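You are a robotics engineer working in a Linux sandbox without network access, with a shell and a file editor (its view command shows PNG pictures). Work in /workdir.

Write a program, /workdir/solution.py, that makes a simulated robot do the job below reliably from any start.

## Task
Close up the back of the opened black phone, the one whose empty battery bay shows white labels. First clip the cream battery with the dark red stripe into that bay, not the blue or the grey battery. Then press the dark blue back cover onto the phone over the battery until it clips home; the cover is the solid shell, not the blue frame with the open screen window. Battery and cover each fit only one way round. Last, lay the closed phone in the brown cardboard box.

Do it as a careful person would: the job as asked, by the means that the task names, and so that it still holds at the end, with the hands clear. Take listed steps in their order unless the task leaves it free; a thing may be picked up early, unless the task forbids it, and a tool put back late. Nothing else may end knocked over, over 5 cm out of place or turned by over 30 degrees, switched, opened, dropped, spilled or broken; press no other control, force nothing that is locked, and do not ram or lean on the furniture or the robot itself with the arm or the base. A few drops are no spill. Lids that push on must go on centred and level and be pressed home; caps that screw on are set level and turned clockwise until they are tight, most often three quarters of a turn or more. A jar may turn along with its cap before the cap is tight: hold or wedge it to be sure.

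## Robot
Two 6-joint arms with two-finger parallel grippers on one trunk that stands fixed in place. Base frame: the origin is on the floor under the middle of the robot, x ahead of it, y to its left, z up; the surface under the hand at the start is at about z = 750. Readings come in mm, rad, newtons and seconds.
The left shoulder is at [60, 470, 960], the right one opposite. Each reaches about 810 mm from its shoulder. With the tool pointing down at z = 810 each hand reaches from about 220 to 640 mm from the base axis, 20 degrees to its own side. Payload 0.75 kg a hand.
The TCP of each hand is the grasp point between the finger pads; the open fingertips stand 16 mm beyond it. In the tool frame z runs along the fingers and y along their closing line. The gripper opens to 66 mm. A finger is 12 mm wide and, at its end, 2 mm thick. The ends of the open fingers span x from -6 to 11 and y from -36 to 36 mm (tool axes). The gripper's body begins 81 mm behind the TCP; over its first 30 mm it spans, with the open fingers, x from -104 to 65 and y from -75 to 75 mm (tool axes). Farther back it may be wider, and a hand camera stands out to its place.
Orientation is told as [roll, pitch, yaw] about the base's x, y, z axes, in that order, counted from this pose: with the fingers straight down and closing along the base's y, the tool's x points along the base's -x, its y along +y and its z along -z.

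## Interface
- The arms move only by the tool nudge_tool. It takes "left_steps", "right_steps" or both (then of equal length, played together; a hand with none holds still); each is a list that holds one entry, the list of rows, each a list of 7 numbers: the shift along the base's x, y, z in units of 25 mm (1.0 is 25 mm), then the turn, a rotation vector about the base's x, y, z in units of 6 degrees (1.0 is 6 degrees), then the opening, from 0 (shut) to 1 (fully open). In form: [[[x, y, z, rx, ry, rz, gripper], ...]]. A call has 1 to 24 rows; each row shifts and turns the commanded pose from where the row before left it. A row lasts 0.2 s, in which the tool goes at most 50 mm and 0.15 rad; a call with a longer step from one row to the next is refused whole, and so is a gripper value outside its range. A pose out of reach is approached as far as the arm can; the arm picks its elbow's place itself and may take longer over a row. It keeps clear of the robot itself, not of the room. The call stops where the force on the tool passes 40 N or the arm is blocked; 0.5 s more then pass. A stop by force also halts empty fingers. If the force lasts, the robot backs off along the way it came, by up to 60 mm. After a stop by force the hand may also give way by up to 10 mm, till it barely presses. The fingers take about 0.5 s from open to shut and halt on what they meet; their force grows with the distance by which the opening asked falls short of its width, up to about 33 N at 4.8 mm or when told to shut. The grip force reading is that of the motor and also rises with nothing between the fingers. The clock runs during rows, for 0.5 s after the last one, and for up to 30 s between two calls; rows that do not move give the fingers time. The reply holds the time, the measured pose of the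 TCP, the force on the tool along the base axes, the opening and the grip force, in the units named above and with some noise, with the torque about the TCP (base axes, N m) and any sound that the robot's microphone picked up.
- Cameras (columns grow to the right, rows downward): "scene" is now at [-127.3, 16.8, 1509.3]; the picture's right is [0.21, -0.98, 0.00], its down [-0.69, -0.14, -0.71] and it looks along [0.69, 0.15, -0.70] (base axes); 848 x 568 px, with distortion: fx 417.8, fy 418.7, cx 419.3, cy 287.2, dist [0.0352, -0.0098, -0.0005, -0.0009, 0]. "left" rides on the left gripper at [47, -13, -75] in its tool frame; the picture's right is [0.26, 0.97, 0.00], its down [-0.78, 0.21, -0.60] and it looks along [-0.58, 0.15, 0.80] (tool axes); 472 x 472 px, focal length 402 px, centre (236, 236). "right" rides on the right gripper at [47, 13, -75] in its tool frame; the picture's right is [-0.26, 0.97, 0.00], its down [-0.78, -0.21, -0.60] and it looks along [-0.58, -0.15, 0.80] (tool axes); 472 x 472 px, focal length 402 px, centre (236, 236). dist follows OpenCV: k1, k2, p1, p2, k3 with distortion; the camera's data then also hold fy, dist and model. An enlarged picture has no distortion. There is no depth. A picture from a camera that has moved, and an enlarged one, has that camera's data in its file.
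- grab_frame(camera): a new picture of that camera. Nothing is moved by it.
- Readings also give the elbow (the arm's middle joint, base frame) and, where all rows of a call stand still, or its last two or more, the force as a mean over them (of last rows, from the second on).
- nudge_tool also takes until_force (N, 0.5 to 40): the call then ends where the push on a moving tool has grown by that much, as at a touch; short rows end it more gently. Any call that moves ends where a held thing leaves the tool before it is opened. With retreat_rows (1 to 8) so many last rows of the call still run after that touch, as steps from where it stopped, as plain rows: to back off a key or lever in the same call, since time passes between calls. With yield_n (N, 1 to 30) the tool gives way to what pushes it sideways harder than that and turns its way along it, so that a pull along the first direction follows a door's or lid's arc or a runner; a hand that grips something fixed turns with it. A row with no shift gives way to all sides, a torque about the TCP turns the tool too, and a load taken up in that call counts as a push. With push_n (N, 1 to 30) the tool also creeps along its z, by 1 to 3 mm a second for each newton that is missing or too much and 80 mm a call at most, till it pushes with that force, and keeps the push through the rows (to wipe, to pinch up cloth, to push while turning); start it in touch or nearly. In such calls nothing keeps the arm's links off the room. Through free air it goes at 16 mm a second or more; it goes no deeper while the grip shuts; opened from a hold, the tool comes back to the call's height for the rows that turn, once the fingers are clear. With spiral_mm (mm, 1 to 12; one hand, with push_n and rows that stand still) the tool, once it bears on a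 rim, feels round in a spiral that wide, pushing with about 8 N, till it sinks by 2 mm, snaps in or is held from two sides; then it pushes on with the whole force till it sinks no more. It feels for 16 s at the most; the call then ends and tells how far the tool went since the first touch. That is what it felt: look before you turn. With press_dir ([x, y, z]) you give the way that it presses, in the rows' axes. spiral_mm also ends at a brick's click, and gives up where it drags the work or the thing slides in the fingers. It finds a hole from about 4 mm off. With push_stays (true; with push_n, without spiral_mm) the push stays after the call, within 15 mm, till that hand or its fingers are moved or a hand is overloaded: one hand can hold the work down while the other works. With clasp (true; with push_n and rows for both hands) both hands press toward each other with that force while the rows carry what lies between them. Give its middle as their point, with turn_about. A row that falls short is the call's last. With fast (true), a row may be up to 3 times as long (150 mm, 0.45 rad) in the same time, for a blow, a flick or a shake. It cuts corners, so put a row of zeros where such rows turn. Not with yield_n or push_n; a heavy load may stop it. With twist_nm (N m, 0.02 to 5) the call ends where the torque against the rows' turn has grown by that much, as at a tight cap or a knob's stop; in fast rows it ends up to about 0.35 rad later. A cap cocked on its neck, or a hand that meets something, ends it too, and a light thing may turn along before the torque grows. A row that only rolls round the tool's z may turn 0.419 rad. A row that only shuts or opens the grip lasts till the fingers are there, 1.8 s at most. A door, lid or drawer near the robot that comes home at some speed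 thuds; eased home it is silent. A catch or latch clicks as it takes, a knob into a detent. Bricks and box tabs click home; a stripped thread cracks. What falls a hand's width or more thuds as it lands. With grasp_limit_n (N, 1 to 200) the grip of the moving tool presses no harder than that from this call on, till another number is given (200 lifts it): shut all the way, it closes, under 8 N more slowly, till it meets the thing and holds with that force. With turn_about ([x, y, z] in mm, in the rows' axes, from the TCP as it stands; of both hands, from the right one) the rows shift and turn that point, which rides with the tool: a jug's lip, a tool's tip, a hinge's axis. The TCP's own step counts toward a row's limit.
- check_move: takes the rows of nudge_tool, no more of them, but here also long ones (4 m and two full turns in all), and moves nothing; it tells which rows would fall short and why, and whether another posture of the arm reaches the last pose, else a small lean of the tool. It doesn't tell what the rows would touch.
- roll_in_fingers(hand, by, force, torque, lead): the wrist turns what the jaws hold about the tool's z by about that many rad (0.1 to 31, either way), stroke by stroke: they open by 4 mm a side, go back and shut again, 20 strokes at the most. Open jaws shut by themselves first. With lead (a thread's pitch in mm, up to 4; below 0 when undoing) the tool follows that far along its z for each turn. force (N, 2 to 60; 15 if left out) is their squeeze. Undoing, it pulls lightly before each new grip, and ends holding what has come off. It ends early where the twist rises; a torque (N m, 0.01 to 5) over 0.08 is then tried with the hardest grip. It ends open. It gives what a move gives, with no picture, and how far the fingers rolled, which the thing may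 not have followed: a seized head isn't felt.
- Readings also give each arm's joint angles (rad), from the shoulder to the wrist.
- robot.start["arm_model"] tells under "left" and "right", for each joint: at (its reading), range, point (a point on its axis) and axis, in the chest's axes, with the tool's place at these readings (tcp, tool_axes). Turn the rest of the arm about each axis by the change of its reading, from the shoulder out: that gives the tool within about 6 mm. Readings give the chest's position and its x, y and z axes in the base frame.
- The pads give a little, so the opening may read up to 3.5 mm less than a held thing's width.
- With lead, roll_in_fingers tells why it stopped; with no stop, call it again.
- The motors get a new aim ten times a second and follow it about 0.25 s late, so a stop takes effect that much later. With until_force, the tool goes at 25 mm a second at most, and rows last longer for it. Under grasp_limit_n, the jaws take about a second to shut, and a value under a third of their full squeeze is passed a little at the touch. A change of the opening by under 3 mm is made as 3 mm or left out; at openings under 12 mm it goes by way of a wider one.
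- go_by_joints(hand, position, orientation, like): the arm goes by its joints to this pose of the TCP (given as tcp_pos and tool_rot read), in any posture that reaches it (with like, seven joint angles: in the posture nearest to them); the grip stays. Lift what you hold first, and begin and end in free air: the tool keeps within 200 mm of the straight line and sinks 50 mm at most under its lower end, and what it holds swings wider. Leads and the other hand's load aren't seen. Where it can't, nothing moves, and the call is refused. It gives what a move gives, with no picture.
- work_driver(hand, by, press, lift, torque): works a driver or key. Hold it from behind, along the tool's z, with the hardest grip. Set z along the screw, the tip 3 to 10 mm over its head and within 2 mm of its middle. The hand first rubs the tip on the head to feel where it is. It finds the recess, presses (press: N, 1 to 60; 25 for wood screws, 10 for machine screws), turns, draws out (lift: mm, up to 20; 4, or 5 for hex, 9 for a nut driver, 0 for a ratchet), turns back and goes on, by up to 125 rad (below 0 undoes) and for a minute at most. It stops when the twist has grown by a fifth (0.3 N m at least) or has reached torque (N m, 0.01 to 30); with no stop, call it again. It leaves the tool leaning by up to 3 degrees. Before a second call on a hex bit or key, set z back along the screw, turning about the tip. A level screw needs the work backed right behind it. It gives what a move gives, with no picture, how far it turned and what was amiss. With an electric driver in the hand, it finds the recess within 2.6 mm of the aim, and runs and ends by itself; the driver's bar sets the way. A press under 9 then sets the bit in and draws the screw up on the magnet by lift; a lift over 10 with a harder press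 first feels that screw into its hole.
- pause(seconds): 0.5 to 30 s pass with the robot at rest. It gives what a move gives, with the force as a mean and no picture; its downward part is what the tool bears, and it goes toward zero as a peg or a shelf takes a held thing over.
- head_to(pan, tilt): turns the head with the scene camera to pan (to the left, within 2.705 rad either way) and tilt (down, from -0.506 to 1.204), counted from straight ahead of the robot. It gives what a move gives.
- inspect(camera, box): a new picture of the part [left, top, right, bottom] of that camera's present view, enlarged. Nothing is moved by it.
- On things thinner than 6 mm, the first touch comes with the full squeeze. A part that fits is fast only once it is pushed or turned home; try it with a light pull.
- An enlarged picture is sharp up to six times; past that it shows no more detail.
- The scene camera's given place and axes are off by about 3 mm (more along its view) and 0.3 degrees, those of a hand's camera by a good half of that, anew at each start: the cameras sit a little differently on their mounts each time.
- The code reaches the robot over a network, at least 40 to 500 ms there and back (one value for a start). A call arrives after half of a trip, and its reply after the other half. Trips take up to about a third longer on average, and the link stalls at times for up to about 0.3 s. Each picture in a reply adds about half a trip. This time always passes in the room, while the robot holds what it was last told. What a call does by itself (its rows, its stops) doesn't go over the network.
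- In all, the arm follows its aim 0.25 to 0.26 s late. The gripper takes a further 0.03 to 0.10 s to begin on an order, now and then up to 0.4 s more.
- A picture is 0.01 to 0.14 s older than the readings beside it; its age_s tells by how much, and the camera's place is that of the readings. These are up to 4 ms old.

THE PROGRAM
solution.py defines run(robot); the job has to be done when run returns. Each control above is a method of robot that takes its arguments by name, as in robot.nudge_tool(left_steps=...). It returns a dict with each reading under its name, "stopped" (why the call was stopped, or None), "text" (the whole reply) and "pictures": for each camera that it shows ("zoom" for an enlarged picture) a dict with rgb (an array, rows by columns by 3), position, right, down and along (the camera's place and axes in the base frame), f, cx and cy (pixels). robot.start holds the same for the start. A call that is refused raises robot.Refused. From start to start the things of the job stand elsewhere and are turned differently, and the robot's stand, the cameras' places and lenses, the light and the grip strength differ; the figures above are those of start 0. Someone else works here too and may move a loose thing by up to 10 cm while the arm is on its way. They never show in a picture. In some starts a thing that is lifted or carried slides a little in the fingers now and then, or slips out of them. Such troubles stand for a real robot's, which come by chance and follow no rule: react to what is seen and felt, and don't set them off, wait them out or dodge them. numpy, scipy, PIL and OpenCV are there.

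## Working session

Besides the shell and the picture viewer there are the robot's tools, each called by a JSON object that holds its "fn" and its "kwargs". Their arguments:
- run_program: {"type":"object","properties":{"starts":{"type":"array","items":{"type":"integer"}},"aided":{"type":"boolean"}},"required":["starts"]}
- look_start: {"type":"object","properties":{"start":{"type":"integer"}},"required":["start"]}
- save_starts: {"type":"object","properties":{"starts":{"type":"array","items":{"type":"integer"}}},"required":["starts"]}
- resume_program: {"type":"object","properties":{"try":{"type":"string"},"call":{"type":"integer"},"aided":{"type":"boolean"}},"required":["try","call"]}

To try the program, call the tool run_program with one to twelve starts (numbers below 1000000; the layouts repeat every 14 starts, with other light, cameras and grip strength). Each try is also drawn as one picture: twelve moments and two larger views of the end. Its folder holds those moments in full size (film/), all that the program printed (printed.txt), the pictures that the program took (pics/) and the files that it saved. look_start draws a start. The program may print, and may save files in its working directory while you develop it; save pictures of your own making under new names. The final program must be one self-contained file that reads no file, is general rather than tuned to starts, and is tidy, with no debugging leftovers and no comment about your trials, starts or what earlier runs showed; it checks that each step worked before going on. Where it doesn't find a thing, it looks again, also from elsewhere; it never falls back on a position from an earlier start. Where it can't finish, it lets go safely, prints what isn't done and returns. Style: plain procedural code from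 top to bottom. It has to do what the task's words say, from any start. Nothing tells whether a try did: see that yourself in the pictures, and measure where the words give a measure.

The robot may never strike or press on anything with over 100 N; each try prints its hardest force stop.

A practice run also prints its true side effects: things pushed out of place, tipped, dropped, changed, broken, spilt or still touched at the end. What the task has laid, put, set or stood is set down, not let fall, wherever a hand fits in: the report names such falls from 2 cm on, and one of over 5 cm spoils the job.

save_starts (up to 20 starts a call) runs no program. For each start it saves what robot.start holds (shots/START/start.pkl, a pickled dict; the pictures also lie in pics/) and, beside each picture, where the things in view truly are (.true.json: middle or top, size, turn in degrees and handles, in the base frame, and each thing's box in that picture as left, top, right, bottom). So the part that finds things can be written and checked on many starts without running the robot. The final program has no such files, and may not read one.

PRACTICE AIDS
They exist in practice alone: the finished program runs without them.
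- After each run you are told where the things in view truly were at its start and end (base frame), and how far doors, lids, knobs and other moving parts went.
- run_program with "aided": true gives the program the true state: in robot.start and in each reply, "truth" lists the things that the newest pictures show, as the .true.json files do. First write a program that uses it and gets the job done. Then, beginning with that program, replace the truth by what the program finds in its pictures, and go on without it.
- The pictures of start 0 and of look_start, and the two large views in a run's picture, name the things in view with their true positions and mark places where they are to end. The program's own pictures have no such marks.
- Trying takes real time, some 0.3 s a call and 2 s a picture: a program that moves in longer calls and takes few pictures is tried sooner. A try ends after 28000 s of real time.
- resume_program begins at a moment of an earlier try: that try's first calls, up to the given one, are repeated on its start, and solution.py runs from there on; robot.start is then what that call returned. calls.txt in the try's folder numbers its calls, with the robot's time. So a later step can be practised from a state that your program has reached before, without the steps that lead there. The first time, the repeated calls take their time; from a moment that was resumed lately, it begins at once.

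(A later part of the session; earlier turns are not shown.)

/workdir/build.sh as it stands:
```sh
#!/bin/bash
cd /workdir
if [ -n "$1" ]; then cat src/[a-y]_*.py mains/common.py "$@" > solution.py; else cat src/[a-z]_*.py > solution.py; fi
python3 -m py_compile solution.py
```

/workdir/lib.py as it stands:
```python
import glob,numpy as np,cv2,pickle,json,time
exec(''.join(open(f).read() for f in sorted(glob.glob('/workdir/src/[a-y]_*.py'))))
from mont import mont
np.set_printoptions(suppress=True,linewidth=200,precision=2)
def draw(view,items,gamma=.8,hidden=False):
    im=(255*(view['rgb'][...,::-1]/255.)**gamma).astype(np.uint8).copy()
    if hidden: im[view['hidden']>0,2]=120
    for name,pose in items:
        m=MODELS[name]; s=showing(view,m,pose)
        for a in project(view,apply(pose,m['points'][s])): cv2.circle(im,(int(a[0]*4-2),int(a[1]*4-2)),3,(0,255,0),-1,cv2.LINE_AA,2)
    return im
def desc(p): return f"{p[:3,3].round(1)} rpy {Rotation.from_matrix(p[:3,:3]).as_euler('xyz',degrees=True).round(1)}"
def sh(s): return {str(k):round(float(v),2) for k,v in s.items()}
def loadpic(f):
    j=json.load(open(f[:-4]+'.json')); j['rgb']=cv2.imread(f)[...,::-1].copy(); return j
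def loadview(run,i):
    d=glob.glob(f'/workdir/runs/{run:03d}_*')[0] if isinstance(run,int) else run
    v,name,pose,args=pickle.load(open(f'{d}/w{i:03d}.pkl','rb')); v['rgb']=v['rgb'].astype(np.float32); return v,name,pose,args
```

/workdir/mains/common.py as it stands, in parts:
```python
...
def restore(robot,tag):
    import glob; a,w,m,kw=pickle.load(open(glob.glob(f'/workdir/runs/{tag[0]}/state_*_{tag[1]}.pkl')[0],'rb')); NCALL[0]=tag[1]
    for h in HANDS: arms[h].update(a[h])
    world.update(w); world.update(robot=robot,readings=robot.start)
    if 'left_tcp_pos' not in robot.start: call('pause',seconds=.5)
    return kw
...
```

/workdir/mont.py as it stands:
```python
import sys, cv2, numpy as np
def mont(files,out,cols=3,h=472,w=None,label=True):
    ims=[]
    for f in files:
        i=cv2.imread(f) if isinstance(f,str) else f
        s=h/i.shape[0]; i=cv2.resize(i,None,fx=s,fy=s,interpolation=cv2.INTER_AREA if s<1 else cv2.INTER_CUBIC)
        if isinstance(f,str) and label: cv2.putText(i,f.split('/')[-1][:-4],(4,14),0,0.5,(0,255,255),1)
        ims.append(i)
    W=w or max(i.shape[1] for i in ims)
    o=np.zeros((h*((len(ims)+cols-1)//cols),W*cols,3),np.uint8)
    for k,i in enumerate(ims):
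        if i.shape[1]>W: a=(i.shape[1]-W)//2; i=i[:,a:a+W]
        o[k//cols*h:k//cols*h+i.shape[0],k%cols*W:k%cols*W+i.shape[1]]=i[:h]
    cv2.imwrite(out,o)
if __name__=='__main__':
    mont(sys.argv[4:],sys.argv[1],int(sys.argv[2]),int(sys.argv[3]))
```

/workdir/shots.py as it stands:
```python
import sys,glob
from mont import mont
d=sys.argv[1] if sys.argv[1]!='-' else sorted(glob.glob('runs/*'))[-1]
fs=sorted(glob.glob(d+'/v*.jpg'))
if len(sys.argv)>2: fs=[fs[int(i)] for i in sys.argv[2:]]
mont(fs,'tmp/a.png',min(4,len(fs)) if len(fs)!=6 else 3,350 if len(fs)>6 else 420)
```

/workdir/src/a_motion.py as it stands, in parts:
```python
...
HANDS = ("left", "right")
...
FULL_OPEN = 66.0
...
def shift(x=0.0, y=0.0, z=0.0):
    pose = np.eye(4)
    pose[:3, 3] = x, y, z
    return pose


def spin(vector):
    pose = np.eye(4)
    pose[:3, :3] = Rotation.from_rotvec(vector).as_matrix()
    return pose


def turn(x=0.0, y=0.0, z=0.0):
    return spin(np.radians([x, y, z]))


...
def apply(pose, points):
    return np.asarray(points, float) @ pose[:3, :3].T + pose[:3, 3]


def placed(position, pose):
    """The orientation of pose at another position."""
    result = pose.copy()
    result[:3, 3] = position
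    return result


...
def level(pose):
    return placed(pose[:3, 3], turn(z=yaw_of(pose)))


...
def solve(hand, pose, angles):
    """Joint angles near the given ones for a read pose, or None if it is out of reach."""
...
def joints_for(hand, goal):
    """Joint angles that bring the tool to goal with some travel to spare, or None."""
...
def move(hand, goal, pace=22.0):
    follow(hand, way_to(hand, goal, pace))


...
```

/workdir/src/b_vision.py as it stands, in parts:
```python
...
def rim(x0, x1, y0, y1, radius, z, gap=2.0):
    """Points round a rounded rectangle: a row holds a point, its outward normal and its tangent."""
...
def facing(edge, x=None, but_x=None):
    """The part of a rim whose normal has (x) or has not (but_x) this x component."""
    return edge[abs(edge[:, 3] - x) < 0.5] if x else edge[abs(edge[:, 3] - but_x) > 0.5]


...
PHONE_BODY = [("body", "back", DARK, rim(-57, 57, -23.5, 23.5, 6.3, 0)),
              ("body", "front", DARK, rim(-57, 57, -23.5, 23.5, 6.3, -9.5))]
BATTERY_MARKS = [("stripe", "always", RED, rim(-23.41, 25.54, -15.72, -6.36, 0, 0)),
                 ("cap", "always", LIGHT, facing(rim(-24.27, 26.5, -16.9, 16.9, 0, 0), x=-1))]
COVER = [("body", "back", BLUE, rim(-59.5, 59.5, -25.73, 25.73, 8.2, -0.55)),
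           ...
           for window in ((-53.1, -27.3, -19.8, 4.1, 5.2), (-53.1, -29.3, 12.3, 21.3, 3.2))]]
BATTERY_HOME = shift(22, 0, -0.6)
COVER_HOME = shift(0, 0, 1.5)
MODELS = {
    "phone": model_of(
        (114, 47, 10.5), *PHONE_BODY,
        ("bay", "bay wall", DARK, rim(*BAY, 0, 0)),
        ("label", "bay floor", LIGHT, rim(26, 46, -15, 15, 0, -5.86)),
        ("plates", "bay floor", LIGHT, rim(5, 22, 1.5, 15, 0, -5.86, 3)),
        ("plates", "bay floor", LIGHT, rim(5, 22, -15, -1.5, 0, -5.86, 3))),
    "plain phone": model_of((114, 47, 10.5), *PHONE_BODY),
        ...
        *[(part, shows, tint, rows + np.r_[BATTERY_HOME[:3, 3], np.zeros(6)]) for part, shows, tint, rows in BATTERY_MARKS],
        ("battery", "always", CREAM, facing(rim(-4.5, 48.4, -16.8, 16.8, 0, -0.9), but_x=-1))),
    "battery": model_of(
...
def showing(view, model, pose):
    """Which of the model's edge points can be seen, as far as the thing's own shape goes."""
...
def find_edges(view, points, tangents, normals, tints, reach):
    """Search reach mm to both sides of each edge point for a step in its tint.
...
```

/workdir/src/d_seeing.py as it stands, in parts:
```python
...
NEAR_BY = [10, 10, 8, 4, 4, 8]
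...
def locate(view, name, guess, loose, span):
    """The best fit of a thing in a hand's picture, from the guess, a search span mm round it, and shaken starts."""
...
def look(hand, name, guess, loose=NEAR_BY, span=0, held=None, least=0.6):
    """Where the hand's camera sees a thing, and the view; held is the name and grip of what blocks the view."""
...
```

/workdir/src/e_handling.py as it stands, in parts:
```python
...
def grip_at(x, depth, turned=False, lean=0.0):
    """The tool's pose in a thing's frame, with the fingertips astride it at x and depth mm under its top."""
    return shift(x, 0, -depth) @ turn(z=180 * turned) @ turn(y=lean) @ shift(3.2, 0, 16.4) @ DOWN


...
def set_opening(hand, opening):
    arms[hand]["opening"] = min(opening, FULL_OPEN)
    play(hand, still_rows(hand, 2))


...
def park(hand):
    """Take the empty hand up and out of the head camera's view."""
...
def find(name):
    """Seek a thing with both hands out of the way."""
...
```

View /workdir/tmp/a.png

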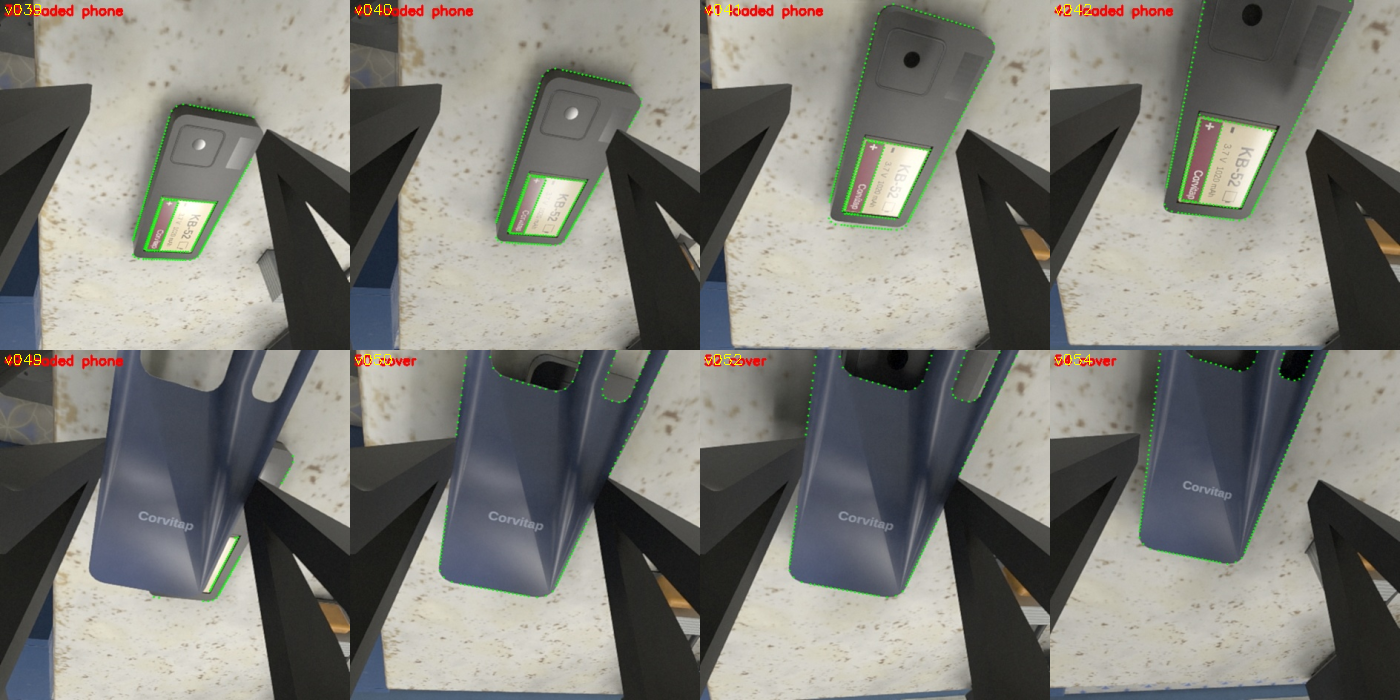

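```bash
cd /workdir && cat > t_res.py <<'E'
from lib import *
import sys
def resid(view,name,pose,reach=1.5):
    m=MODELS[name]; eye=view['pose'][:3,3]
    P=apply(pose,m['points']); N=m['normals']@pose[:3,:3].T
    planes,inv_,found=find_edges(view,P,m['tangents']@pose[:3,:3].T,N,m['tint'],reach)
    ok=found&showing(view,m,pose)
    d=-np.sum(planes*(P-eye),1)/np.sum(planes*N,1)   # outward shift needed
    out={}
    for part in sorted(set(m['part'])):
        for side,n in (('+x',(1,0)),('-x',(-1,0)),('+y',(0,1)),('-y',(0,-1))):
            k=ok&(m['part']==part)&(m['normals'][:,:2]@n>.99)
            if k.sum()>2: out[part[:4]+side]=np.median(d[k])
    return out
if __name__=='__main__':
  for run,ids in (('runs/029_start1',(39,40,41,42)),('runs/029_start11',(37,38,39,40)),('runs/029_start4',(39,40,41,42))):
    for i in ids:
        v,name,pose,args=loadview(run,i)
        p,s=locate(v,'plain phone',pose,NEAR_BY,0)
        print(i,'was',desc(pose),'plain',desc(p),sh(s))
        print('     ',' '.join(f'{k}:{x:.2f}' for k,x in resid(v,'loaded phone',p).items()))
E
python3 t_res.py; python3 - <<'E'
from lib import *
v,name,pose,args=loadview('runs/029_start1',42)
cv2.imwrite('tmp/a.png',np.hstack([cv2.resize(im[120:320,130:330],None,fx=4,fy=4,interpolation=cv2.INTER_CUBIC) for im in (draw(v,[]),draw(v,[(name,pose)]))]))
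E
```

```text
39 was [287.8   2.7 763.1] rpy [ -2.9   1.1 -90.5] plain [287.9   2.3 762.2] rpy [ -1.8   1.  -90.7] {'body': 1.0}
      batt+x:0.75 batt+y:0.55 batt-y:-0.04 body+x:0.02 body-x:0.01 body+y:0.01 body-y:-0.01 cap-x:-0.67 stri-x:-0.84 stri+y:0.35 stri-y:-0.60
40 was [290.8   1.7 766.2] rpy [ -0.1   0.2 -90. ] plain [291.    1.3 765.2] rpy [  1.2  -0.2 -90.2] {'body': 0.99}
      batt+x:0.59 batt+y:0.56 batt-y:-0.09 body+x:-0.01 body-x:0.00 body+y:0.02 body-y:0.01 cap-x:-0.60 stri+y:0.37 stri-y:-0.60
41 was [291.3   1.7 765.4] rpy [  0.3  -1.6 -90.6] plain [291.4   1.6 764.4] rpy [  1.3  -0.1 -90.2] {'body': 0.99}
      batt+x:0.48 batt+y:0.60 batt-y:-0.11 body+x:-0.01 body-x:0.00 body+y:0.02 body-y:0.02 cap-x:-0.51 stri+x:-0.26 stri-x:-0.44 stri+y:0.31 stri-y:-0.49
42 was [292.2  -0.4 761.5] rpy [  3.8  -0.9 -90.4] plain [292.7  -1.2 761.6] rpy [  1.2  -0.2 -90.2] {'body': 0.96}
      batt+x:0.22 batt+y:0.32 batt-y:0.93 body+x:-0.00 body+y:-0.01 body-y:0.01 cap-x:0.97 stri+x:-0.36 stri-x:0.96 stri+y:-0.54 stri-y:0.62
37 was [283.7   4.4 761.5] rpy [ -4.6   1.  -88.9] plain [284.1   3.9 760.3] rpy [ -3.4   0.6 -89.1] {'body': 0.95}
      batt+x:0.93 batt+y:0.73 batt-y:-0.05 body+x:-0.00 body-x:0.01 body+y:0.01 body-y:0.01 cap-x:-0.64 stri+y:0.54 stri-y:-0.96
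38 was [286.    1.8 766.2] rpy [ -0.4  -0.2 -90.2] plain [286.3   1.4 765. ] rpy [  1.1  -0.6 -90.4] {'body': 0.98}
      batt+x:0.78 batt+y:0.71 batt-y:-0.05 body+x:-0.00 body-x:0.00 body+y:0.02 body-y:0.00 cap-x:-0.70 stri+y:0.39 stri-y:-0.68
39 was [286.3   1.3 764.5] rpy [ -0.2  -0.5 -90.4] plain [286.3   1.3 764. ] rpy [  1.   -0.6 -90.5] {'body': 0.96}
      batt+x:0.68 batt+y:0.78 batt-y:-0.08 body+x:-0.00 body-x:-0.00 body+y:0.01 body-y:-0.00 cap-x:-0.63 stri+x:-0.29 stri-x:-0.58 stri+y:0.31 stri-y:-0.57
40 was [286.6  -0.6 761.4] rpy [  3.3  -1.4 -90.7] plain [287.   -1.1 761.5] rpy [  0.8  -0.8 -90.6] {'body': 0.94}
      batt+x:0.50 batt+y:0.44 batt-y:0.90 body+x:0.00 body+y:-0.02 body-y:-0.00 cap-x:0.59 stri+x:-0.31 stri-x:0.64 stri+y:-0.52 stri-y:0.49
39 was [288.1   0.6 766.8] rpy [ -3.6  -4.2 -80.2] plain [288.1   0.2 766. ] rpy [ -2.   -4.1 -80.2] {'body': 1.0}
      batt+x:0.64 batt+y:0.68 batt-y:-0.04 body+x:0.03 body-x:0.01 body+y:0.02 body-y:-0.00 cap-x:-0.73 stri+x:2.49 stri-x:-0.62 stri+y:0.37 stri-y:-0.52
40 was [283.3   0.3 765.1] rpy [ -0.1   0.6 -87.3] plain [283.7  -0.2 763.9] rpy [  1.3   0.2 -87.5] {'body': 1.0}
      batt+x:0.68 batt+y:0.64 batt-y:0.03 body+x:-0.00 body-x:0.00 body+y:0.02 body-y:0.00 cap-x:-0.70 stri+x:2.44 stri+y:0.44 stri-y:-0.62
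41 was [283.9  -0.4 764. ] rpy [  0.1   0.4 -87.5] plain [283.9  -0.5 763.4] rpy [  1.4   0.3 -87.5] {'body': 1.0}
      batt+x:0.77 batt+y:0.63 batt-y:-0.01 body+x:-0.02 body-x:-0.00 body+y:0.01 body-y:0.00 cap-x:-0.68 stri+x:2.29 stri-x:-0.39 stri+y:0.36 stri-y:-0.40
42 was [284.3  -1.7 762.7] rpy [  2.3   0.4 -87.2] plain [285.5  -3.3 760.9] rpy [  1.1   0.1 -87.6] {'body': 0.96}
      batt+x:0.56 batt+y:0.43 batt-y:0.94 body+x:-0.00 body+y:-0.00 body-y:0.01 cap-x:0.49 stri+x:-0.37 stri-x:0.85 stri+y:-0.49 stri-y:0.67
```

View /workdir/tmp/a.png

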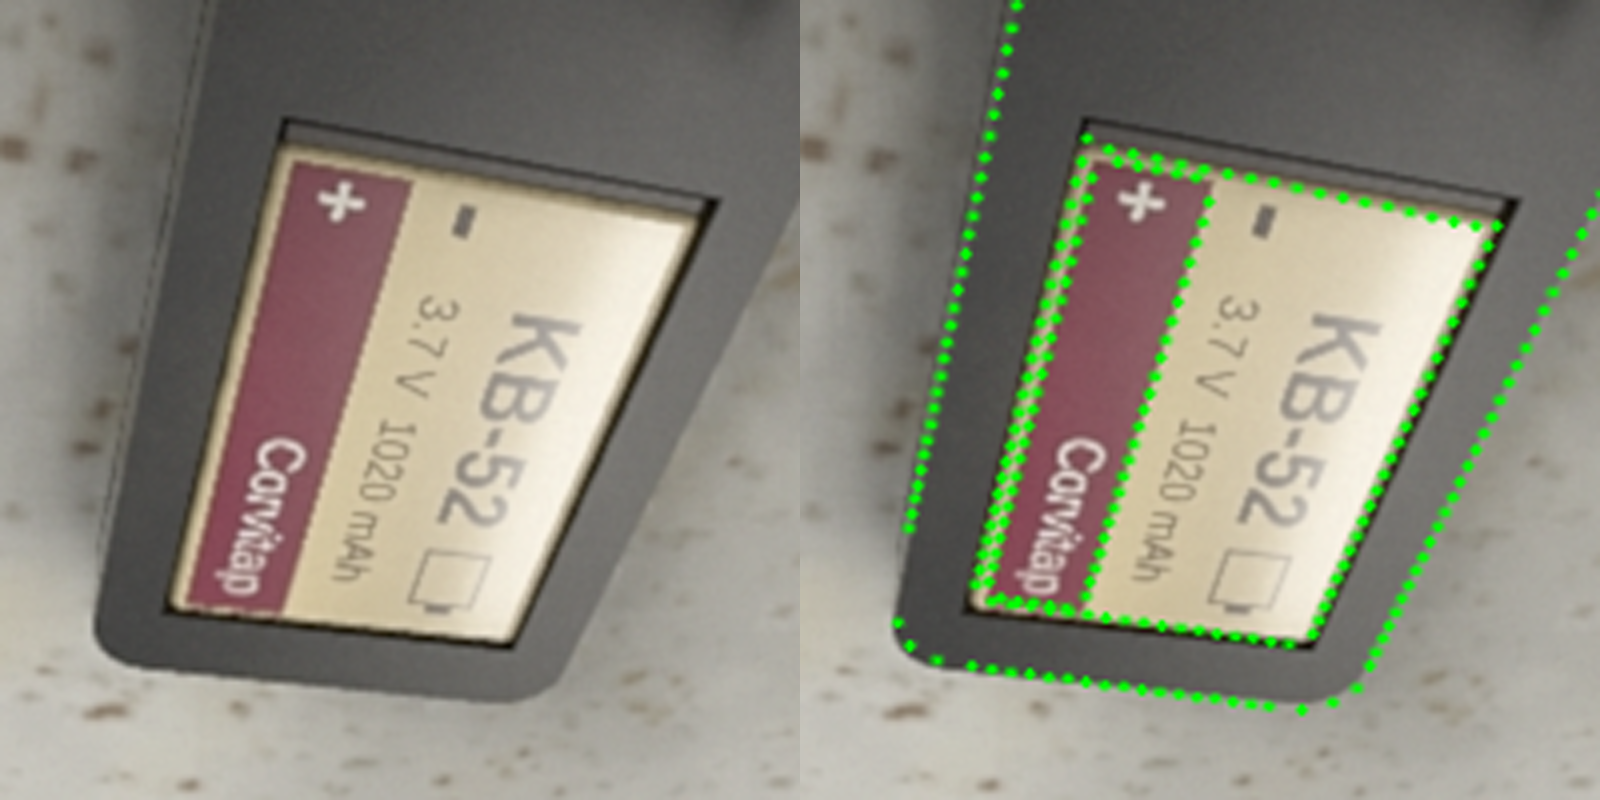

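```bash
cd /workdir && cat > ba3.py <<'E'
# joint adjustment of edge groups (offset along normal, height) over dumped hand views
from lib import *
import sys
from scipy.optimize import least_squares
def views(name,runs):
    out=[]
    for d in runs:
        for f in sorted(glob.glob(d+'/w*.pkl')):
            v,n,pose,args=pickle.load(open(f,'rb'))
            if n in name and 'tool' in v and v['hidden'].mean()<110:
                v['rgb']=v['rgb'].astype(np.float32); out.append((f,v,n,pose))
    return out
def groups(m):
    n=m['normals']; side=np.select([n[:,0]>.99,n[:,0]<-.99,n[:,1]>.99,n[:,1]<-.99],['+x','-x','+y','-y'],'c')
    return side
def measure(v,m,pose,reach):
    P=apply(pose,m['points'])
    planes,_,found=find_edges(v,P,m['tangents']@pose[:3,:3].T,m['normals']@pose[:3,:3].T,m['tint'],reach)
    return planes,found&showing(v,m,pose)
def adjust(name,V,params,iters=4):
    """params: dict label -> (N,3) displacement field of the model's points"""
    m=MODELS[name]; base=m['points'].copy(); keys=list(params); D=np.array([params[k] for k in keys]); x=np.zeros(len(keys))
    poses=[v[3] for v in V]
    for it in range(iters):
        reach=[1.5,1.2,.8,.6,.5,.5][it]
        obs=[measure(v[1],m,p,reach) for v,p in zip(V,poses)]
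        for inner in range(4):
            H=np.eye(len(keys))*1e-2; g=-1e-2*x; per=[]; allr=[]
            for (f,v,n,_),p,(pl,ok) in zip(V,poses,obs):
                P=apply(p,m['points']); r=np.sum(pl*(P-v['pose'][:3,3]),1); w=ok/(1+(r/(reach/4))**2)
                Jp=np.c_[pl,np.cross(P-p[:3,3],pl)]; Jx=np.einsum('knc,nc->nk',D@p[:3,:3].T,pl)
                A=Jp.T*w@Jp+np.diag([1e-3]*3+[1]*3); B=Jp.T*w@Jx; a=-Jp.T@(w*r); Ai=inv(A)
                H+=Jx.T*w@Jx-B.T@Ai@B; g+=-Jx.T@(w*r)-B.T@Ai@a; per.append((Ai,B,a)); allr+=list(r[ok])
            dx=np.linalg.solve(H,g); x+=dx; m['points']=base+np.einsum('k,knc->nc',x,D)
            for i,(Ai,B,a) in enumerate(per):
                s=Ai@(a-B@dx); poses[i]=placed(poses[i][:3,3]+s[:3],spin(s[3:])@poses[i])
        print('iter',it,'mad',np.median(np.abs(allr)).round(3))
    sd=np.sqrt(np.diag(inv(H)))*.3
    print(' '.join(f'{k}:{a:+.2f}({s:.2f})' for k,a,s in zip(keys,x,sd)))
    return poses
def off(m,mask): return m['normals']*mask[:,None]
def up(m,mask): return np.array([0,0,1.])*mask[:,None]
if __name__=='__main__':
    runs=glob.glob('runs/029_*')
    m=MODELS['phone']; S=groups(m); part=m['part']; fr=m['shows']=='front'; bk=m['shows']=='back'
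    V=views(['phone'],runs); print(len(V),[int((inv(v[3])@v[1]['pose'])[0,3]) for v in V])
    P={'front z':up(m,fr),'front slope':up(m,fr)*m['points'][:,:1]/57,'front off':off(m,fr),'corner':off(m,(part=='body')&(S=='c')),'label z':up(m,(part=='label')|(part=='plates'))}
    for p in ('bay','label','plates'):
        for s in ('+x','-x'): P[p+s]=off(m,(part==p)&(S==s))
        P[p+' y']=off(m,(part==p)&((S=='+y')|(S=='-y')))
    adjust('phone',V,P,5)
    m=MODELS['battery']; S=groups(m); part=m['part']; fr=m['shows']=='front'; bk=m['shows']=='back'
    V=views(['battery'],runs); print(len(V))
    P={'front z':up(m,fr),'back z':up(m,bk),'body+x':off(m,(part=='body')&(S=='+x')),'cap':off(m,part=='cap')}
    for s in ('+x','-x','+y','-y'): P['stripe'+s]=off(m,(part=='stripe')&(S==s))
    adjust('battery',V,P,5)
E
python3 ba3.py
```

```text
57 [72, 45, 44, 41, 41, 41, 37, 62, 59, 53, 51, -57, -42, -46, -46, -46, -44, -44, 65, 60, 54, 50, 60, 47, 46, 47, 47, 50, 46, 66, 62, 59, 55, 36, 15, 15, 15, 14, 52, 33, 30, 28, 28, 28, 24, 62, 59, 55, 52, 54, 59, 56, 50, 55, 59, 55, 52]
iter 0 mad 0.021
iter 1 mad 0.021
iter 2 mad 0.02
iter 3 mad 0.019
iter 4 mad 0.019
front z:+9.24(1.06) front slope:+0.31(0.80) front off:+0.05(0.05) corner:+0.01(0.02) label z:+0.18(0.05) bay+x:-0.04(0.05) bay-x:-0.02(0.02) bay y:-0.03(0.01) label+x:+0.09(0.02) label-x:+0.08(0.02) label y:+0.08(0.01) plates+x:+0.11(0.03) plates-x:+0.05(0.03) plates y:+0.06(0.01)
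45
iter 0 mad 0.024
iter 1 mad 0.024
iter 2 mad 0.024
iter 3 mad 0.023
iter 4 mad 0.023
front z:+1.37(0.39) back z:-1.07(0.39) body+x:-0.96(1.03) cap:+0.26(1.05) stripe+x:-1.13(1.03) stripe-x:+0.41(1.05) stripe+y:-0.05(0.03) stripe-y:-0.04(0.02)
```

```bash
cd /workdir && ls runs/029_start4/state*; cat > mains/orbit.py <<'E'
def test(robot):
    restore(robot,STATE)
    phone=find(NAME)
    for hand in HANDS:
        set_opening(hand,FULL_OPEN)
        first=True
        for yaw in (0,45,90,135,180,225,270,315):
            for h,back,lean in ((75,20,0),(40,-15,12),(28,25,-8)):
                tool=level(phone)@turn(z=yaw)@shift(-back,0,h)@grip_at(0,0,lean=lean)
                if joints_for(hand,tool) is None: continue
                try:
                    move(hand,tool,25)
                    phone,v=look(hand,NAME,phone,span=25 if first else 10,least=0); first=False
                except Trouble as e: print(e)
        park(hand)
        phone=find(NAME)
E
f=$(ls runs/029_start4/state_step1*); n=$(echo $f | sed 's/.*_//; s/.pkl//'); echo "STATE=('029_start4',$n); NAME='loaded phone'" > tmp/cfg.py; ./build.sh mains/orbit.py tmp/cfg.py; echo $n
```

```text
runs/029_start4/state_battery_tucked_81.pkl
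runs/029_start4/state_cover_tucked_135.pkl
runs/029_start4/state_step0_9.pkl
runs/029_start4/state_step1_91.pkl
runs/029_start4/state_step2_146.pkl
runs/029_start4/state_step3_178.pkl
91
```

{"fn": "resume_program", "kwargs": {"try": "029_start4", "call": 91, "aided": true}}

```text
start 4: the program ran to its end; ended at 342 s after 109 calls; force stops 0; side effects: none; picture: runs/030_start4/film.png
truly, at the start (base frame, mm): opened keypad phone middle [313.0, 2.0, 756.0], turned 72.0 degrees; box for repaired phones top [520.0, -27.0, 758.0], turned 76.0 degrees; cream phone battery middle [350.0, -100.0, 788.0], turned 90.0 degrees; phone back cover middle [350.0, 150.0, 781.0], turned 90.0 degrees; hot air heat knob middle [419.0, -252.0, 808.0], turned to -0.0 degrees (shut -120.0, open 120.0); small transformer middle [354.0, -101.0, 767.0], turned 90.0 degrees; solder wire spool middle [366.0, 150.0, 763.0], turned 90.0 degrees; hot air switch middle [424.0, -295.0, 807.0], turned to 12.0 degrees (shut 12.0, open -12.0); hot air station middle [495.0, -266.0, 817.0], turned -90.0 degrees; hot air station flex middle [462.0, 116.0, 758.0]; hot air handpiece middle [534.0, -188.0, 795.0], turned -180.0 degrees; hot air station plug middle [460.0, 350.0, 783.0], turned 90.0 degrees; grey phone battery middle [495.0, 200.0, 753.0], turned 172.0 degrees; box for repaired phones middle [522.0, -28.0, 785.0], turned 76.0 degrees; hot air cradle middle [543.0, -188.0, 780.0], turned 90.0 degrees; blue phone battery middle [555.0, 175.0, 753.0], turned -160.0 degrees
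truly, at the end (base frame, mm): opened keypad phone middle [287.0, 4.0, 756.0], turned 2.0 degrees; box for repaired phones top [520.0, -27.0, 758.0], turned 76.0 degrees; hot air switch middle [424.0, -295.0, 807.0], turned to 12.0 degrees (shut 12.0, open -12.0); green flux lid middle [280.0, 480.0, 771.0], turned 90.0 degrees; hot air heat knob middle [419.0, -252.0, 808.0], turned to -0.0 degrees (shut -120.0, open 120.0); flux jar middle [280.0, 480.0, 762.0], turned 90.0 degrees; hot air station plug middle [460.0, 350.0, 783.0], turned 90.0 degrees; phone back cover middle [350.0, 150.0, 781.0], turned 90.0 degrees; solder wire spool middle [366.0, 150.0, 763.0], turned 90.0 degrees; hot air station middle [495.0, -266.0, 817.0], turned -90.0 degrees; small transformer middle [354.0, -101.0, 767.0], turned 90.0 degrees; black phone charger middle [460.0, 544.0, 792.0], turned 90.0 degrees; parts tray middle [280.0, 600.0, 759.0], turned 90.0 degrees; grey phone battery middle [495.0, 200.0, 753.0], turned 172.0 degrees; hot air station flex middle [462.0, 116.0, 758.0]; hot air handpiece middle [534.0, -188.0, 795.0], turned -180.0 degrees
truly, parts that move: hot air heat knob turns from -120 (shut) to 120 (open) degrees: -0 at the start, -0 to -0 on the way, -0 at the end; hot air switch turns from 12 (shut) to -12 (open) degrees: 12 at the start, 12 to 12 on the way, 12 at the end
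```

```bash
cd /workdir && cut -c1-150 runs/030_start4/out.txt | sed 's/ rpy / /g; s/\[ */[/g; s/  */ /g; s/:1.00//g; s/loaded phone//' | head -30; python3 shots.py - 1 4 8 11 14 17 20 23
```

```text
 [0] #94  [290.8 6.7 766.4] [0. 0.3 -87.7] battery body cap stripe:0.91
 [1] #97  [286.2 -7.9 763.5] [-1.4 -3.3 -80.3] battery:0.91 body:0.99 cap stripe
 [2] #99  [280.7 -7.4 757.6] [-0.7 -3.4 -81.2] battery:0.96 body cap stripe
 [3] #101  [286.2 -2.9 764.6] [-2.3 -3.4 -79.7] battery:0.86 body:0.98 cap stripe
 [4] #103  [283. -7. 762.1] [-2.4 -3.6 -80.4] battery body:0.99 cap stripe
 [5] #105  [282.3 -7.6 759.7] [-1.2 -2.6 -80.7] battery body cap stripe
 [6] #107  [282.5 -2.4 763. ] [-2.6 -3.8 -80. ] battery:0.57 body cap stripe:0.67
 [7] #109  [281.1 -6.2 761.1] [-1.8 -3.8 -80.5] battery body cap stripe
 [8] #111  [285.3 -7. 762.1] [-1.5 -2. -79.9] battery body cap stripe
 [9] #113  [278.4 -4. 762.2] [-3.2 -5.5 -81.3] battery:0.91 body:0.87 cap stripe
 [10] #115  [280.3 -6.7 760.8] [-2.5 -3.7 -80.5] battery body cap stripe
 [11] #117  [287.5 -4.9 764.1] [-2.2 -2.4 -79.6] battery:0.97 body cap stripe
 [12] #119  [279.3 -4.9 758.8] [-2.1 -4. -80.8] battery body cap stripe
 [13] #121  [279.8 -8.4 760.3] [-2.1 -3.6 -80.7] battery body cap stripe
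 [14] #123  [286.1 -3. 764.8] [-2.9 -3.4 -79.8] battery:0.91 body cap stripe
 [15] #125  [280.5 -6.3 758.5] [-1.3 -3.4 -80.9] battery:0.94 body cap stripe
 [16] #128  [280.7 -10. 761. ] [-2.1 -3.9 -80.6] battery:0.72 body cap stripe:0.91
 [17] #130  [281.3 -3. 762.5] [-3.4 -4.3 -80.5] battery:0.96 body cap stripe
 [18] #132  [282.4 -7. 760.3] [-1.7 -3.1 -80.4] battery:0.78 body cap stripe
 [19] #134  [282.5 -10.7 762. ] [-2.2 -3.2 -80.8] battery:0.64 body cap stripe:0.91
 [20] #136  [278.9 -3.9 759.2] [-2.6 -4.5 -80.9] battery:0.96 body cap stripe
 [21] #138  [285. -6.3 762.5] [-1.9 -2.7 -80.1] battery:0.59 body cap stripe
 [22] #140  [283.8 -9.9 762. ] [-2.8 -3.7 -80.5] battery:0.70 body cap stripe
 [23] #142  [279.1 -5.2 757.2] [-1.4 -4.3 -81.3] battery:0.77 body cap stripe
 [24] #144  [287.1 -4.5 764.3] [-1.7 -2.7 -79.8] battery:0.57 body:0.99 cap stripe
 [25] #147  [290.9 6.7 766.4] [0.1 0.3 -87.7] battery body cap stripe:0.91
 [26] #150  [291.4 3.9 758.9] [0.7 0.6 -88. ] battery:0.67 body cap stripe
 [27] #152  [288.9 4.2 758.5] [0.2 0.7 -87.5] battery:0.94 body cap stripe
 [28] #154  [290.4 3.8 759.6] [0.6 0.5 -88.1] battery:0.64 body cap stripe:0.95
 [29] #156  [291.3 4. 758.5] [0.9 0.2 -87.9] battery:0.93 body cap stripe
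```

```bash
cd /workdir && cat > ba4.py <<'E'
from ba3 import *
runs=glob.glob('runs/029_*')+['runs/030_start4']
m=MODELS['loaded phone']; S=groups(m); part=m['part']; fr=m['shows']=='front'; bk=m['shows']=='back'
V=views(['loaded phone'],runs); print(len(V))
marks=(part=='stripe')|(part=='cap')
P={'front z':up(m,fr),'front slope':up(m,fr)*m['points'][:,:1]/57,'front off':off(m,fr),'back z':up(m,bk),'corner':off(m,(part=='body')&(S=='c')),'cap':off(m,part=='cap'),
 'marks slope':up(m,marks)*(m['points'][:,:1]-22)/26,'bat z':up(m,part=='battery')}
for s in ('+x','-x','+y','-y'):
    P['stripe'+s]=off(m,(part=='stripe')&(S==s))
    if s!='-x': P['bat'+s]=off(m,(part=='battery')&(S==s))
poses=adjust('loaded phone',V,P,5)
for v,p in list(zip(V,poses))[:12]: print(v[0][-16:],desc(p))
E
python3 ba4.py
```

```text
64
iter 0 mad 0.05
iter 1 mad 0.048
iter 2 mad 0.046
iter 3 mad 0.043
iter 4 mad 0.041
front z:-0.89(0.11) front slope:-0.19(0.08) front off:+0.05(0.03) back z:-0.43(0.04) corner:-0.03(0.02) cap:-0.14(0.02) marks slope:+0.03(0.03) bat z:+0.11(0.03) stripe+x:-0.25(0.04) bat+x:+0.08(0.03) stripe-x:-0.19(0.03) stripe+y:-0.01(0.01) bat+y:+0.14(0.02) stripe-y:-0.16(0.01) bat-y:+0.27(0.01)
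_start4/w039.pkl [288.4   0.1 766.3] rpy [ -2.3  -4.1 -80.1]
_start4/w040.pkl [283.9  -0.4 764.2] rpy [  0.9   0.2 -87.4]
_start4/w041.pkl [284.1  -0.6 763.7] rpy [  1.2   0.2 -87.5]
_start4/w042.pkl [284.1  -0.7 763.7] rpy [  1.    0.2 -87.5]
_start1/w039.pkl [288.2   1.9 762.4] rpy [ -2.    0.9 -90.6]
_start1/w040.pkl [291.3   1.1 765.4] rpy [  0.9  -0.2 -90.2]
_start1/w041.pkl [291.6   1.4 764.6] rpy [  1.   -0.1 -90.1]
_start1/w042.pkl [292.2  -0.5 761.4] rpy [  5.2  -0.7 -90.3]
start11/w037.pkl [284.3   3.7 760.6] rpy [ -3.8   0.6 -89.1]
start11/w038.pkl [286.5   1.2 765.3] rpy [  0.7  -0.5 -90.3]
start11/w039.pkl [286.4   1.1 764.3] rpy [  0.7  -0.6 -90.4]
start11/w040.pkl [286.    0.8 763.5] rpy [  1.7  -0.7 -90.4]
```

View /workdir/tmp/a.png

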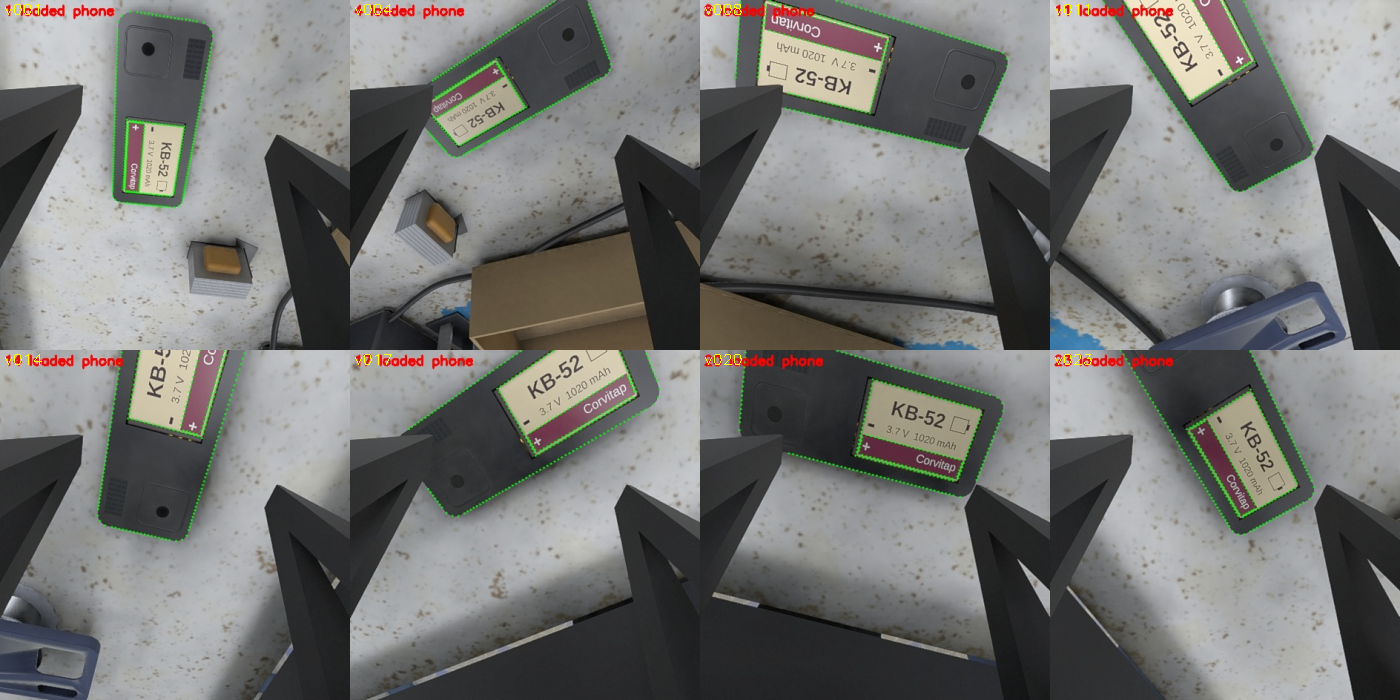

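```bash
cd /workdir && python3 - <<'E'
s=open('src/b_vision.py').read()
s=s.replace("rim(-57, 57, -23.5, 23.5, 6.3, -9.5))]","rim(-57, 57, -23.5, 23.5, 6.3, -10))]")
s=s.replace("rim(-23.41, 25.54, -15.72, -6.36, 0, 0)","rim(-23.22, 25.3, -15.56, -6.37, 0, 0)")
s=s.replace("facing(rim(-24.27, 26.5, -16.9, 16.9, 0, 0), x=-1)","facing(rim(-24.13, 26.5, -16.9, 16.9, 0, 0), x=-1)")
s=s.replace("BATTERY_HOME = shift(22, 0, -0.6)","BATTERY_HOME = shift(22, 0, -0.2)")
s=s.replace("facing(rim(-4.5, 48.4, -16.8, 16.8, 0, -0.9), but_x=-1)","facing(rim(-4.5, 48.5, -17, 17, 0, -0.4), but_x=-1)")
s=s.replace("rim(26, 46, -15, 15, 0, -5.86)","rim(25.9, 46.1, -15.1, 15.1, 0, -5.7)").replace("rim(5, 22, 1.5, 15, 0, -5.86, 3)","rim(5, 22.1, 1.45, 15.05, 0, -5.7, 3)").replace("rim(5, 22, -15, -1.5, 0, -5.86, 3)","rim(5, 22.1, -15.05, -1.45, 0, -5.7, 3)")
open('src/b_vision.py','w').write(s)
E
cat > ba5.py <<'E'
from ba3 import *
runs=glob.glob('runs/029_*')
m=MODELS['battery']; S=groups(m); part=m['part']; fr=m['shows']=='front'; bk=m['shows']=='back'
V=views(['battery'],runs); V=[v for v in V if v[3][2,3]>765 or v[3][2,3]<757]; print(len(V),[tuple((inv(v[3])@v[1]['pose'])[:2,3].round().astype(int).tolist()) for v in V][::3])
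P={'front z':up(m,fr),'back z':up(m,bk),'body+x':off(m,(part=='body')&(S=='+x')),'body+y':off(m,(part=='body')&(S=='+y')),'body-y':off(m,(part=='body')&(S=='-y'))}
poses=adjust('battery',V,P,5)
for v,p in list(zip(V,poses)):
    if v[3][2,3]<757: print(v[0][-16:],desc(v[3]),desc(p))
E
python3 ba5.py;  echo "STATE=('029_start4',146); NAME='closed phone'" > tmp/cfg.py; ./build.sh mains/orbit.py tmp/cfg.py
```

```text
40 [(41, -24), (41, -13), (41, -12), (41, -14), (40, -16), (50, -28), (49, -13), (51, -13), (42, -23), (53, -19), (43, -12), (46, -13), (56, -21), (43, -12)]
iter 0 mad 0.04
iter 1 mad 0.041
iter 2 mad 0.041
iter 3 mad 0.04
iter 4 mad 0.039
front z:+1.09(0.49) back z:-0.81(0.62) body+x:-0.24(0.10) body+y:+0.01(0.21) body-y:-0.10(0.02)
start13/w043.pkl [ 269.8 -143.3  754.1] rpy [  0.8  -1.6 -45.4] [ 270.2 -144.   755.8] rpy [  0.4  -1.9 -45.4]
start13/w044.pkl [ 269.4 -143.2  754.3] rpy [  0.6  -1.7 -45.4] [ 269.7 -143.8  755.7] rpy [  0.5  -1.9 -45.5]
start13/w045.pkl [ 269.  -143.4  754.2] rpy [  0.4  -1.7 -45.4] [ 269.4 -143.9  755.4] rpy [  0.2  -1.9 -45.4]
start13/w046.pkl [ 268.8 -143.4  754.2] rpy [  0.3  -1.6 -45.4] [ 269.1 -143.9  755.3] rpy [  0.2  -1.9 -45.4]
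start13/w049.pkl [264.1 -60.8 754.3] rpy [  0.8  -1.7 -67.4] [264.3 -61.6 755.7] rpy [  0.4  -1.7 -67.4]
start13/w050.pkl [264.1 -61.1 754.1] rpy [  0.9  -1.7 -67.5] [264.2 -61.8 755.4] rpy [  0.6  -1.8 -67.5]
start13/w051.pkl [263.9 -61.  754.1] rpy [  0.9  -1.6 -67.5] [264.1 -61.7 755.3] rpy [  0.6  -1.8 -67.5]
start13/w052.pkl [263.8 -60.9 754.1] rpy [  0.9  -1.4 -67.5] [263.9 -61.5 755.2] rpy [  0.8  -1.7 -67.5]
start13/w055.pkl [ 270.5 -140.4  754.4] rpy [  0.4  -1.8 -44.9] [ 270.8 -140.8  755.6] rpy [  0.2  -2.  -44.9]
start13/w062.pkl [ 271.4 -140.   754. ] rpy [  0.6  -1.8 -45. ] [ 271.8 -140.6  755.6] rpy [  0.5  -1.9 -45. ]
start13/w063.pkl [ 270.9 -140.5  754.1] rpy [  0.6  -1.7 -45. ] [ 271.2 -141.1  755.6] rpy [  0.3  -2.1 -45. ]
start13/w064.pkl [ 270.6 -140.5  754.3] rpy [  0.4  -1.7 -44.9] [ 271.  -141.   755.5] rpy [  0.3  -1.9 -45. ]
start13/w065.pkl [ 270.5 -140.4  754.3] rpy [  0.4  -1.6 -45. ] [ 270.9 -140.9  755.4] rpy [  0.2  -1.9 -45. ]
```

{"fn": "resume_program", "kwargs": {"try": "029_start4", "call": 146, "aided": true}}

```text
start 4: the program ran to its end; ended at 424 s after 109 calls; force stops 0; side effects: none; picture: runs/031_start4/film.png
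truly, at the start (base frame, mm): opened keypad phone middle [313.0, 2.0, 756.0], turned 72.0 degrees; box for repaired phones top [520.0, -27.0, 758.0], turned 76.0 degrees; cream phone battery middle [350.0, -100.0, 788.0], turned 90.0 degrees; phone back cover middle [350.0, 150.0, 781.0], turned 90.0 degrees; hot air heat knob middle [419.0, -252.0, 808.0], turned to -0.0 degrees (shut -120.0, open 120.0); small transformer middle [354.0, -101.0, 767.0], turned 90.0 degrees; solder wire spool middle [366.0, 150.0, 763.0], turned 90.0 degrees; hot air switch middle [424.0, -295.0, 807.0], turned to 12.0 degrees (shut 12.0, open -12.0); hot air station middle [495.0, -266.0, 817.0], turned -90.0 degrees; hot air station flex middle [462.0, 116.0, 758.0]; hot air handpiece middle [534.0, -188.0, 795.0], turned -180.0 degrees; hot air station plug middle [460.0, 350.0, 783.0], turned 90.0 degrees; grey phone battery middle [495.0, 200.0, 753.0], turned 172.0 degrees; box for repaired phones middle [522.0, -28.0, 785.0], turned 76.0 degrees; hot air cradle middle [543.0, -188.0, 780.0], turned 90.0 degrees; blue phone battery middle [555.0, 175.0, 753.0], turned -160.0 degrees
truly, at the end (base frame, mm): opened keypad phone middle [291.0, 3.0, 756.0], turned 3.0 degrees; box for repaired phones top [520.0, -27.0, 758.0], turned 76.0 degrees; hot air switch middle [424.0, -295.0, 807.0], turned to 12.0 degrees (shut 12.0, open -12.0); green flux lid middle [280.0, 480.0, 771.0], turned 90.0 degrees; hot air heat knob middle [419.0, -252.0, 808.0], turned to -0.0 degrees (shut -120.0, open 120.0); flux jar middle [280.0, 480.0, 762.0], turned 90.0 degrees; hot air station plug middle [460.0, 350.0, 783.0], turned 90.0 degrees; solder wire spool middle [366.0, 150.0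, 763.0], turned 90.0 degrees; charging hub plug middle [460.0, 447.0, 783.0], turned 90.0 degrees; hot air station middle [495.0, -266.0, 817.0], turned -90.0 degrees; small transformer middle [354.0, -101.0, 767.0], turned 90.0 degrees; parts tray middle [280.0, 600.0, 759.0], turned 90.0 degrees; grey phone battery middle [495.0, 200.0, 753.0], turned 172.0 degrees; hot air station flex middle [462.0, 116.0, 758.0]; hot air handpiece middle [534.0, -188.0, 795.0], turned -180.0 degrees; hot air cradle middle [543.0, -188.0, 780.0], turned 90.0 degrees
truly, parts that move: hot air heat knob turns from -120 (shut) to 120 (open) degrees: -0 at the start, -0 to -0 on the way, -0 at the end; hot air switch turns from 12 (shut) to -12 (open) degrees: 12 at the start, 12 to 12 on the way, 12 at the end
```

```bash
cd /workdir && cat > ba6.py <<'E'
from ba3 import *
runs=['runs/031_start4']
m=MODELS['closed phone']; S=groups(m); part=m['part']; fr=m['shows']=='front'; bk=m['shows']=='back'; body=part=='body'; win=~body
V=views(['closed phone'],runs); print(len(V))
cam=win&(m['points'][:,1]<8); spk=win&~cam
P={'front z':up(m,fr&body),'front off':off(m,fr&body),'back z':up(m,bk&body),'corner':off(m,body&(S=='c')),'len':off(m,body&((S=='+x')|(S=='-x')))+np.array([1,0,0])*np.sign(m['points'][:,:1])*(body&(S=='c'))[:,None],'win back z':up(m,bk&win)}
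for s in ('+x','-x','+y','-y','c'):
    P['cam'+s]=off(m,cam&(S==s)); P['spk'+s]=off(m,spk&(S==s))
poses=adjust('closed phone',V,P,5)
for v,p in list(zip(V,poses))[24:36]: print(v[0][-16:],desc(v[3]),desc(p))
E
python3 ba6.py; grep -c . runs/031_start4/out.txt; grep -o "body.*" runs/031_start4/out.txt | tr '\n' ' ' | sed 's/body://g; s/windows://g'
```

```text
48
iter 0 mad 0.047
iter 1 mad 0.046
iter 2 mad 0.043
iter 3 mad 0.04
iter 4 mad 0.038
front z:-0.71(0.16) front off:-0.13(0.04) back z:+1.00(0.08) corner:+0.00(0.02) len:-0.24(0.03) win back z:+0.79(0.09) cam+x:+0.10(0.03) spk+x:+0.09(0.06) cam-x:-0.17(0.04) spk-x:-0.19(0.08) cam+y:-0.23(0.02) spk+y:+0.04(0.03) cam-y:-0.02(0.03) spk-y:-0.22(0.03) camc:-0.13(0.02) spkc:-0.08(0.03)
_start4/w026.pkl [296.1   3.  762.2] rpy [  0.2   1.5 -87.6] [296.1   3.  761.3] rpy [  0.3   1.3 -87.6]
_start4/w027.pkl [293.9   3.7 758.5] rpy [ -0.5  -3.4 -87.3] [293.9   3.2 757.3] rpy [ -0.9  -3.2 -87.3]
_start4/w028.pkl [295.1   2.6 762.4] rpy [  0.4   0.9 -87.6] [295.1   2.6 761.4] rpy [  0.4   0.9 -87.6]
_start4/w029.pkl [295.6   2.8 762. ] rpy [  1.2   1.1 -87.2] [295.5   2.9 761.6] rpy [  0.7   1.1 -87.3]
_start4/w030.pkl [293.8   3.  757.9] rpy [ -1.   -3.3 -87.7] [293.8   2.9 756.8] rpy [ -1.4  -3.7 -87.8]
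_start4/w031.pkl [294.9   3.1 762.7] rpy [  0.9   0.7 -87.1] [295.1   3.2 761.9] rpy [  0.    0.6 -87.2]
_start4/w032.pkl [295.2   2.7 761.5] rpy [  1.6   0.6 -87.2] [295.3   2.8 760.9] rpy [  0.2   0.4 -87.3]
_start4/w033.pkl [293.9   1.7 760.2] rpy [  0.6   0.9 -87.3] [293.8   1.8 759.7] rpy [  0.5   0.7 -87.3]
_start4/w034.pkl [293.7   3.2 762.8] rpy [  1.3   0.4 -87.2] [294.2   3.4 761.9] rpy [ -0.    0.4 -87.1]
_start4/w035.pkl [295.1   2.7 760.9] rpy [  1.8  -0.2 -87.5] [295.2   2.6 760.5] rpy [  0.4  -0.1 -87.4]
_start4/w036.pkl [294.1   1.5 761.5] rpy [ -0.2   0.8 -87.4] [294.1   1.7 760.8] rpy [ -0.6   0.7 -87.5]
_start4/w037.pkl [293.    3.3 761.5] rpy [  1.3  -0.3 -87.4] [293.2   3.1 760.8] rpy [ -0.1  -0.  -87.2]
51
0.99 0.91 1.00 1.00 1.00 1.00 1.00 1.00 1.00 0.91 1.00 1.00 1.00 1.00 0.99 0.92 1.00 1.00 0.76 0.95 1.00 1.00 1.00 1.00 0.74 1.00 1.00 0.94 1.00 0.99 0.82 1.00 0.95 0.92 1.00 1.00 0.81 1.00 1.00 0.92 1.00 0.99 1.00 0.99 1.00 0.97 1.00 1.00 1.00 0.99 0.92 1.00 1.00 0.95 1.00 1.00 1.00 1.00 0.95 1.00 1.00 1.00 1.00 0.80 1.00 0.97 0.84 1.00 0.96 1.00 1.00 1.00 0.60 1.00 0.96 1.00 0.99 1.00 0.84 0.97 0.97 0.97 0.97 1.00 0.81 1.00 0.89 0.96 0.96 0.95 0.96 1.00 1.00 0.95 1.00 1.00 1.00 0.98 0.88 
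```

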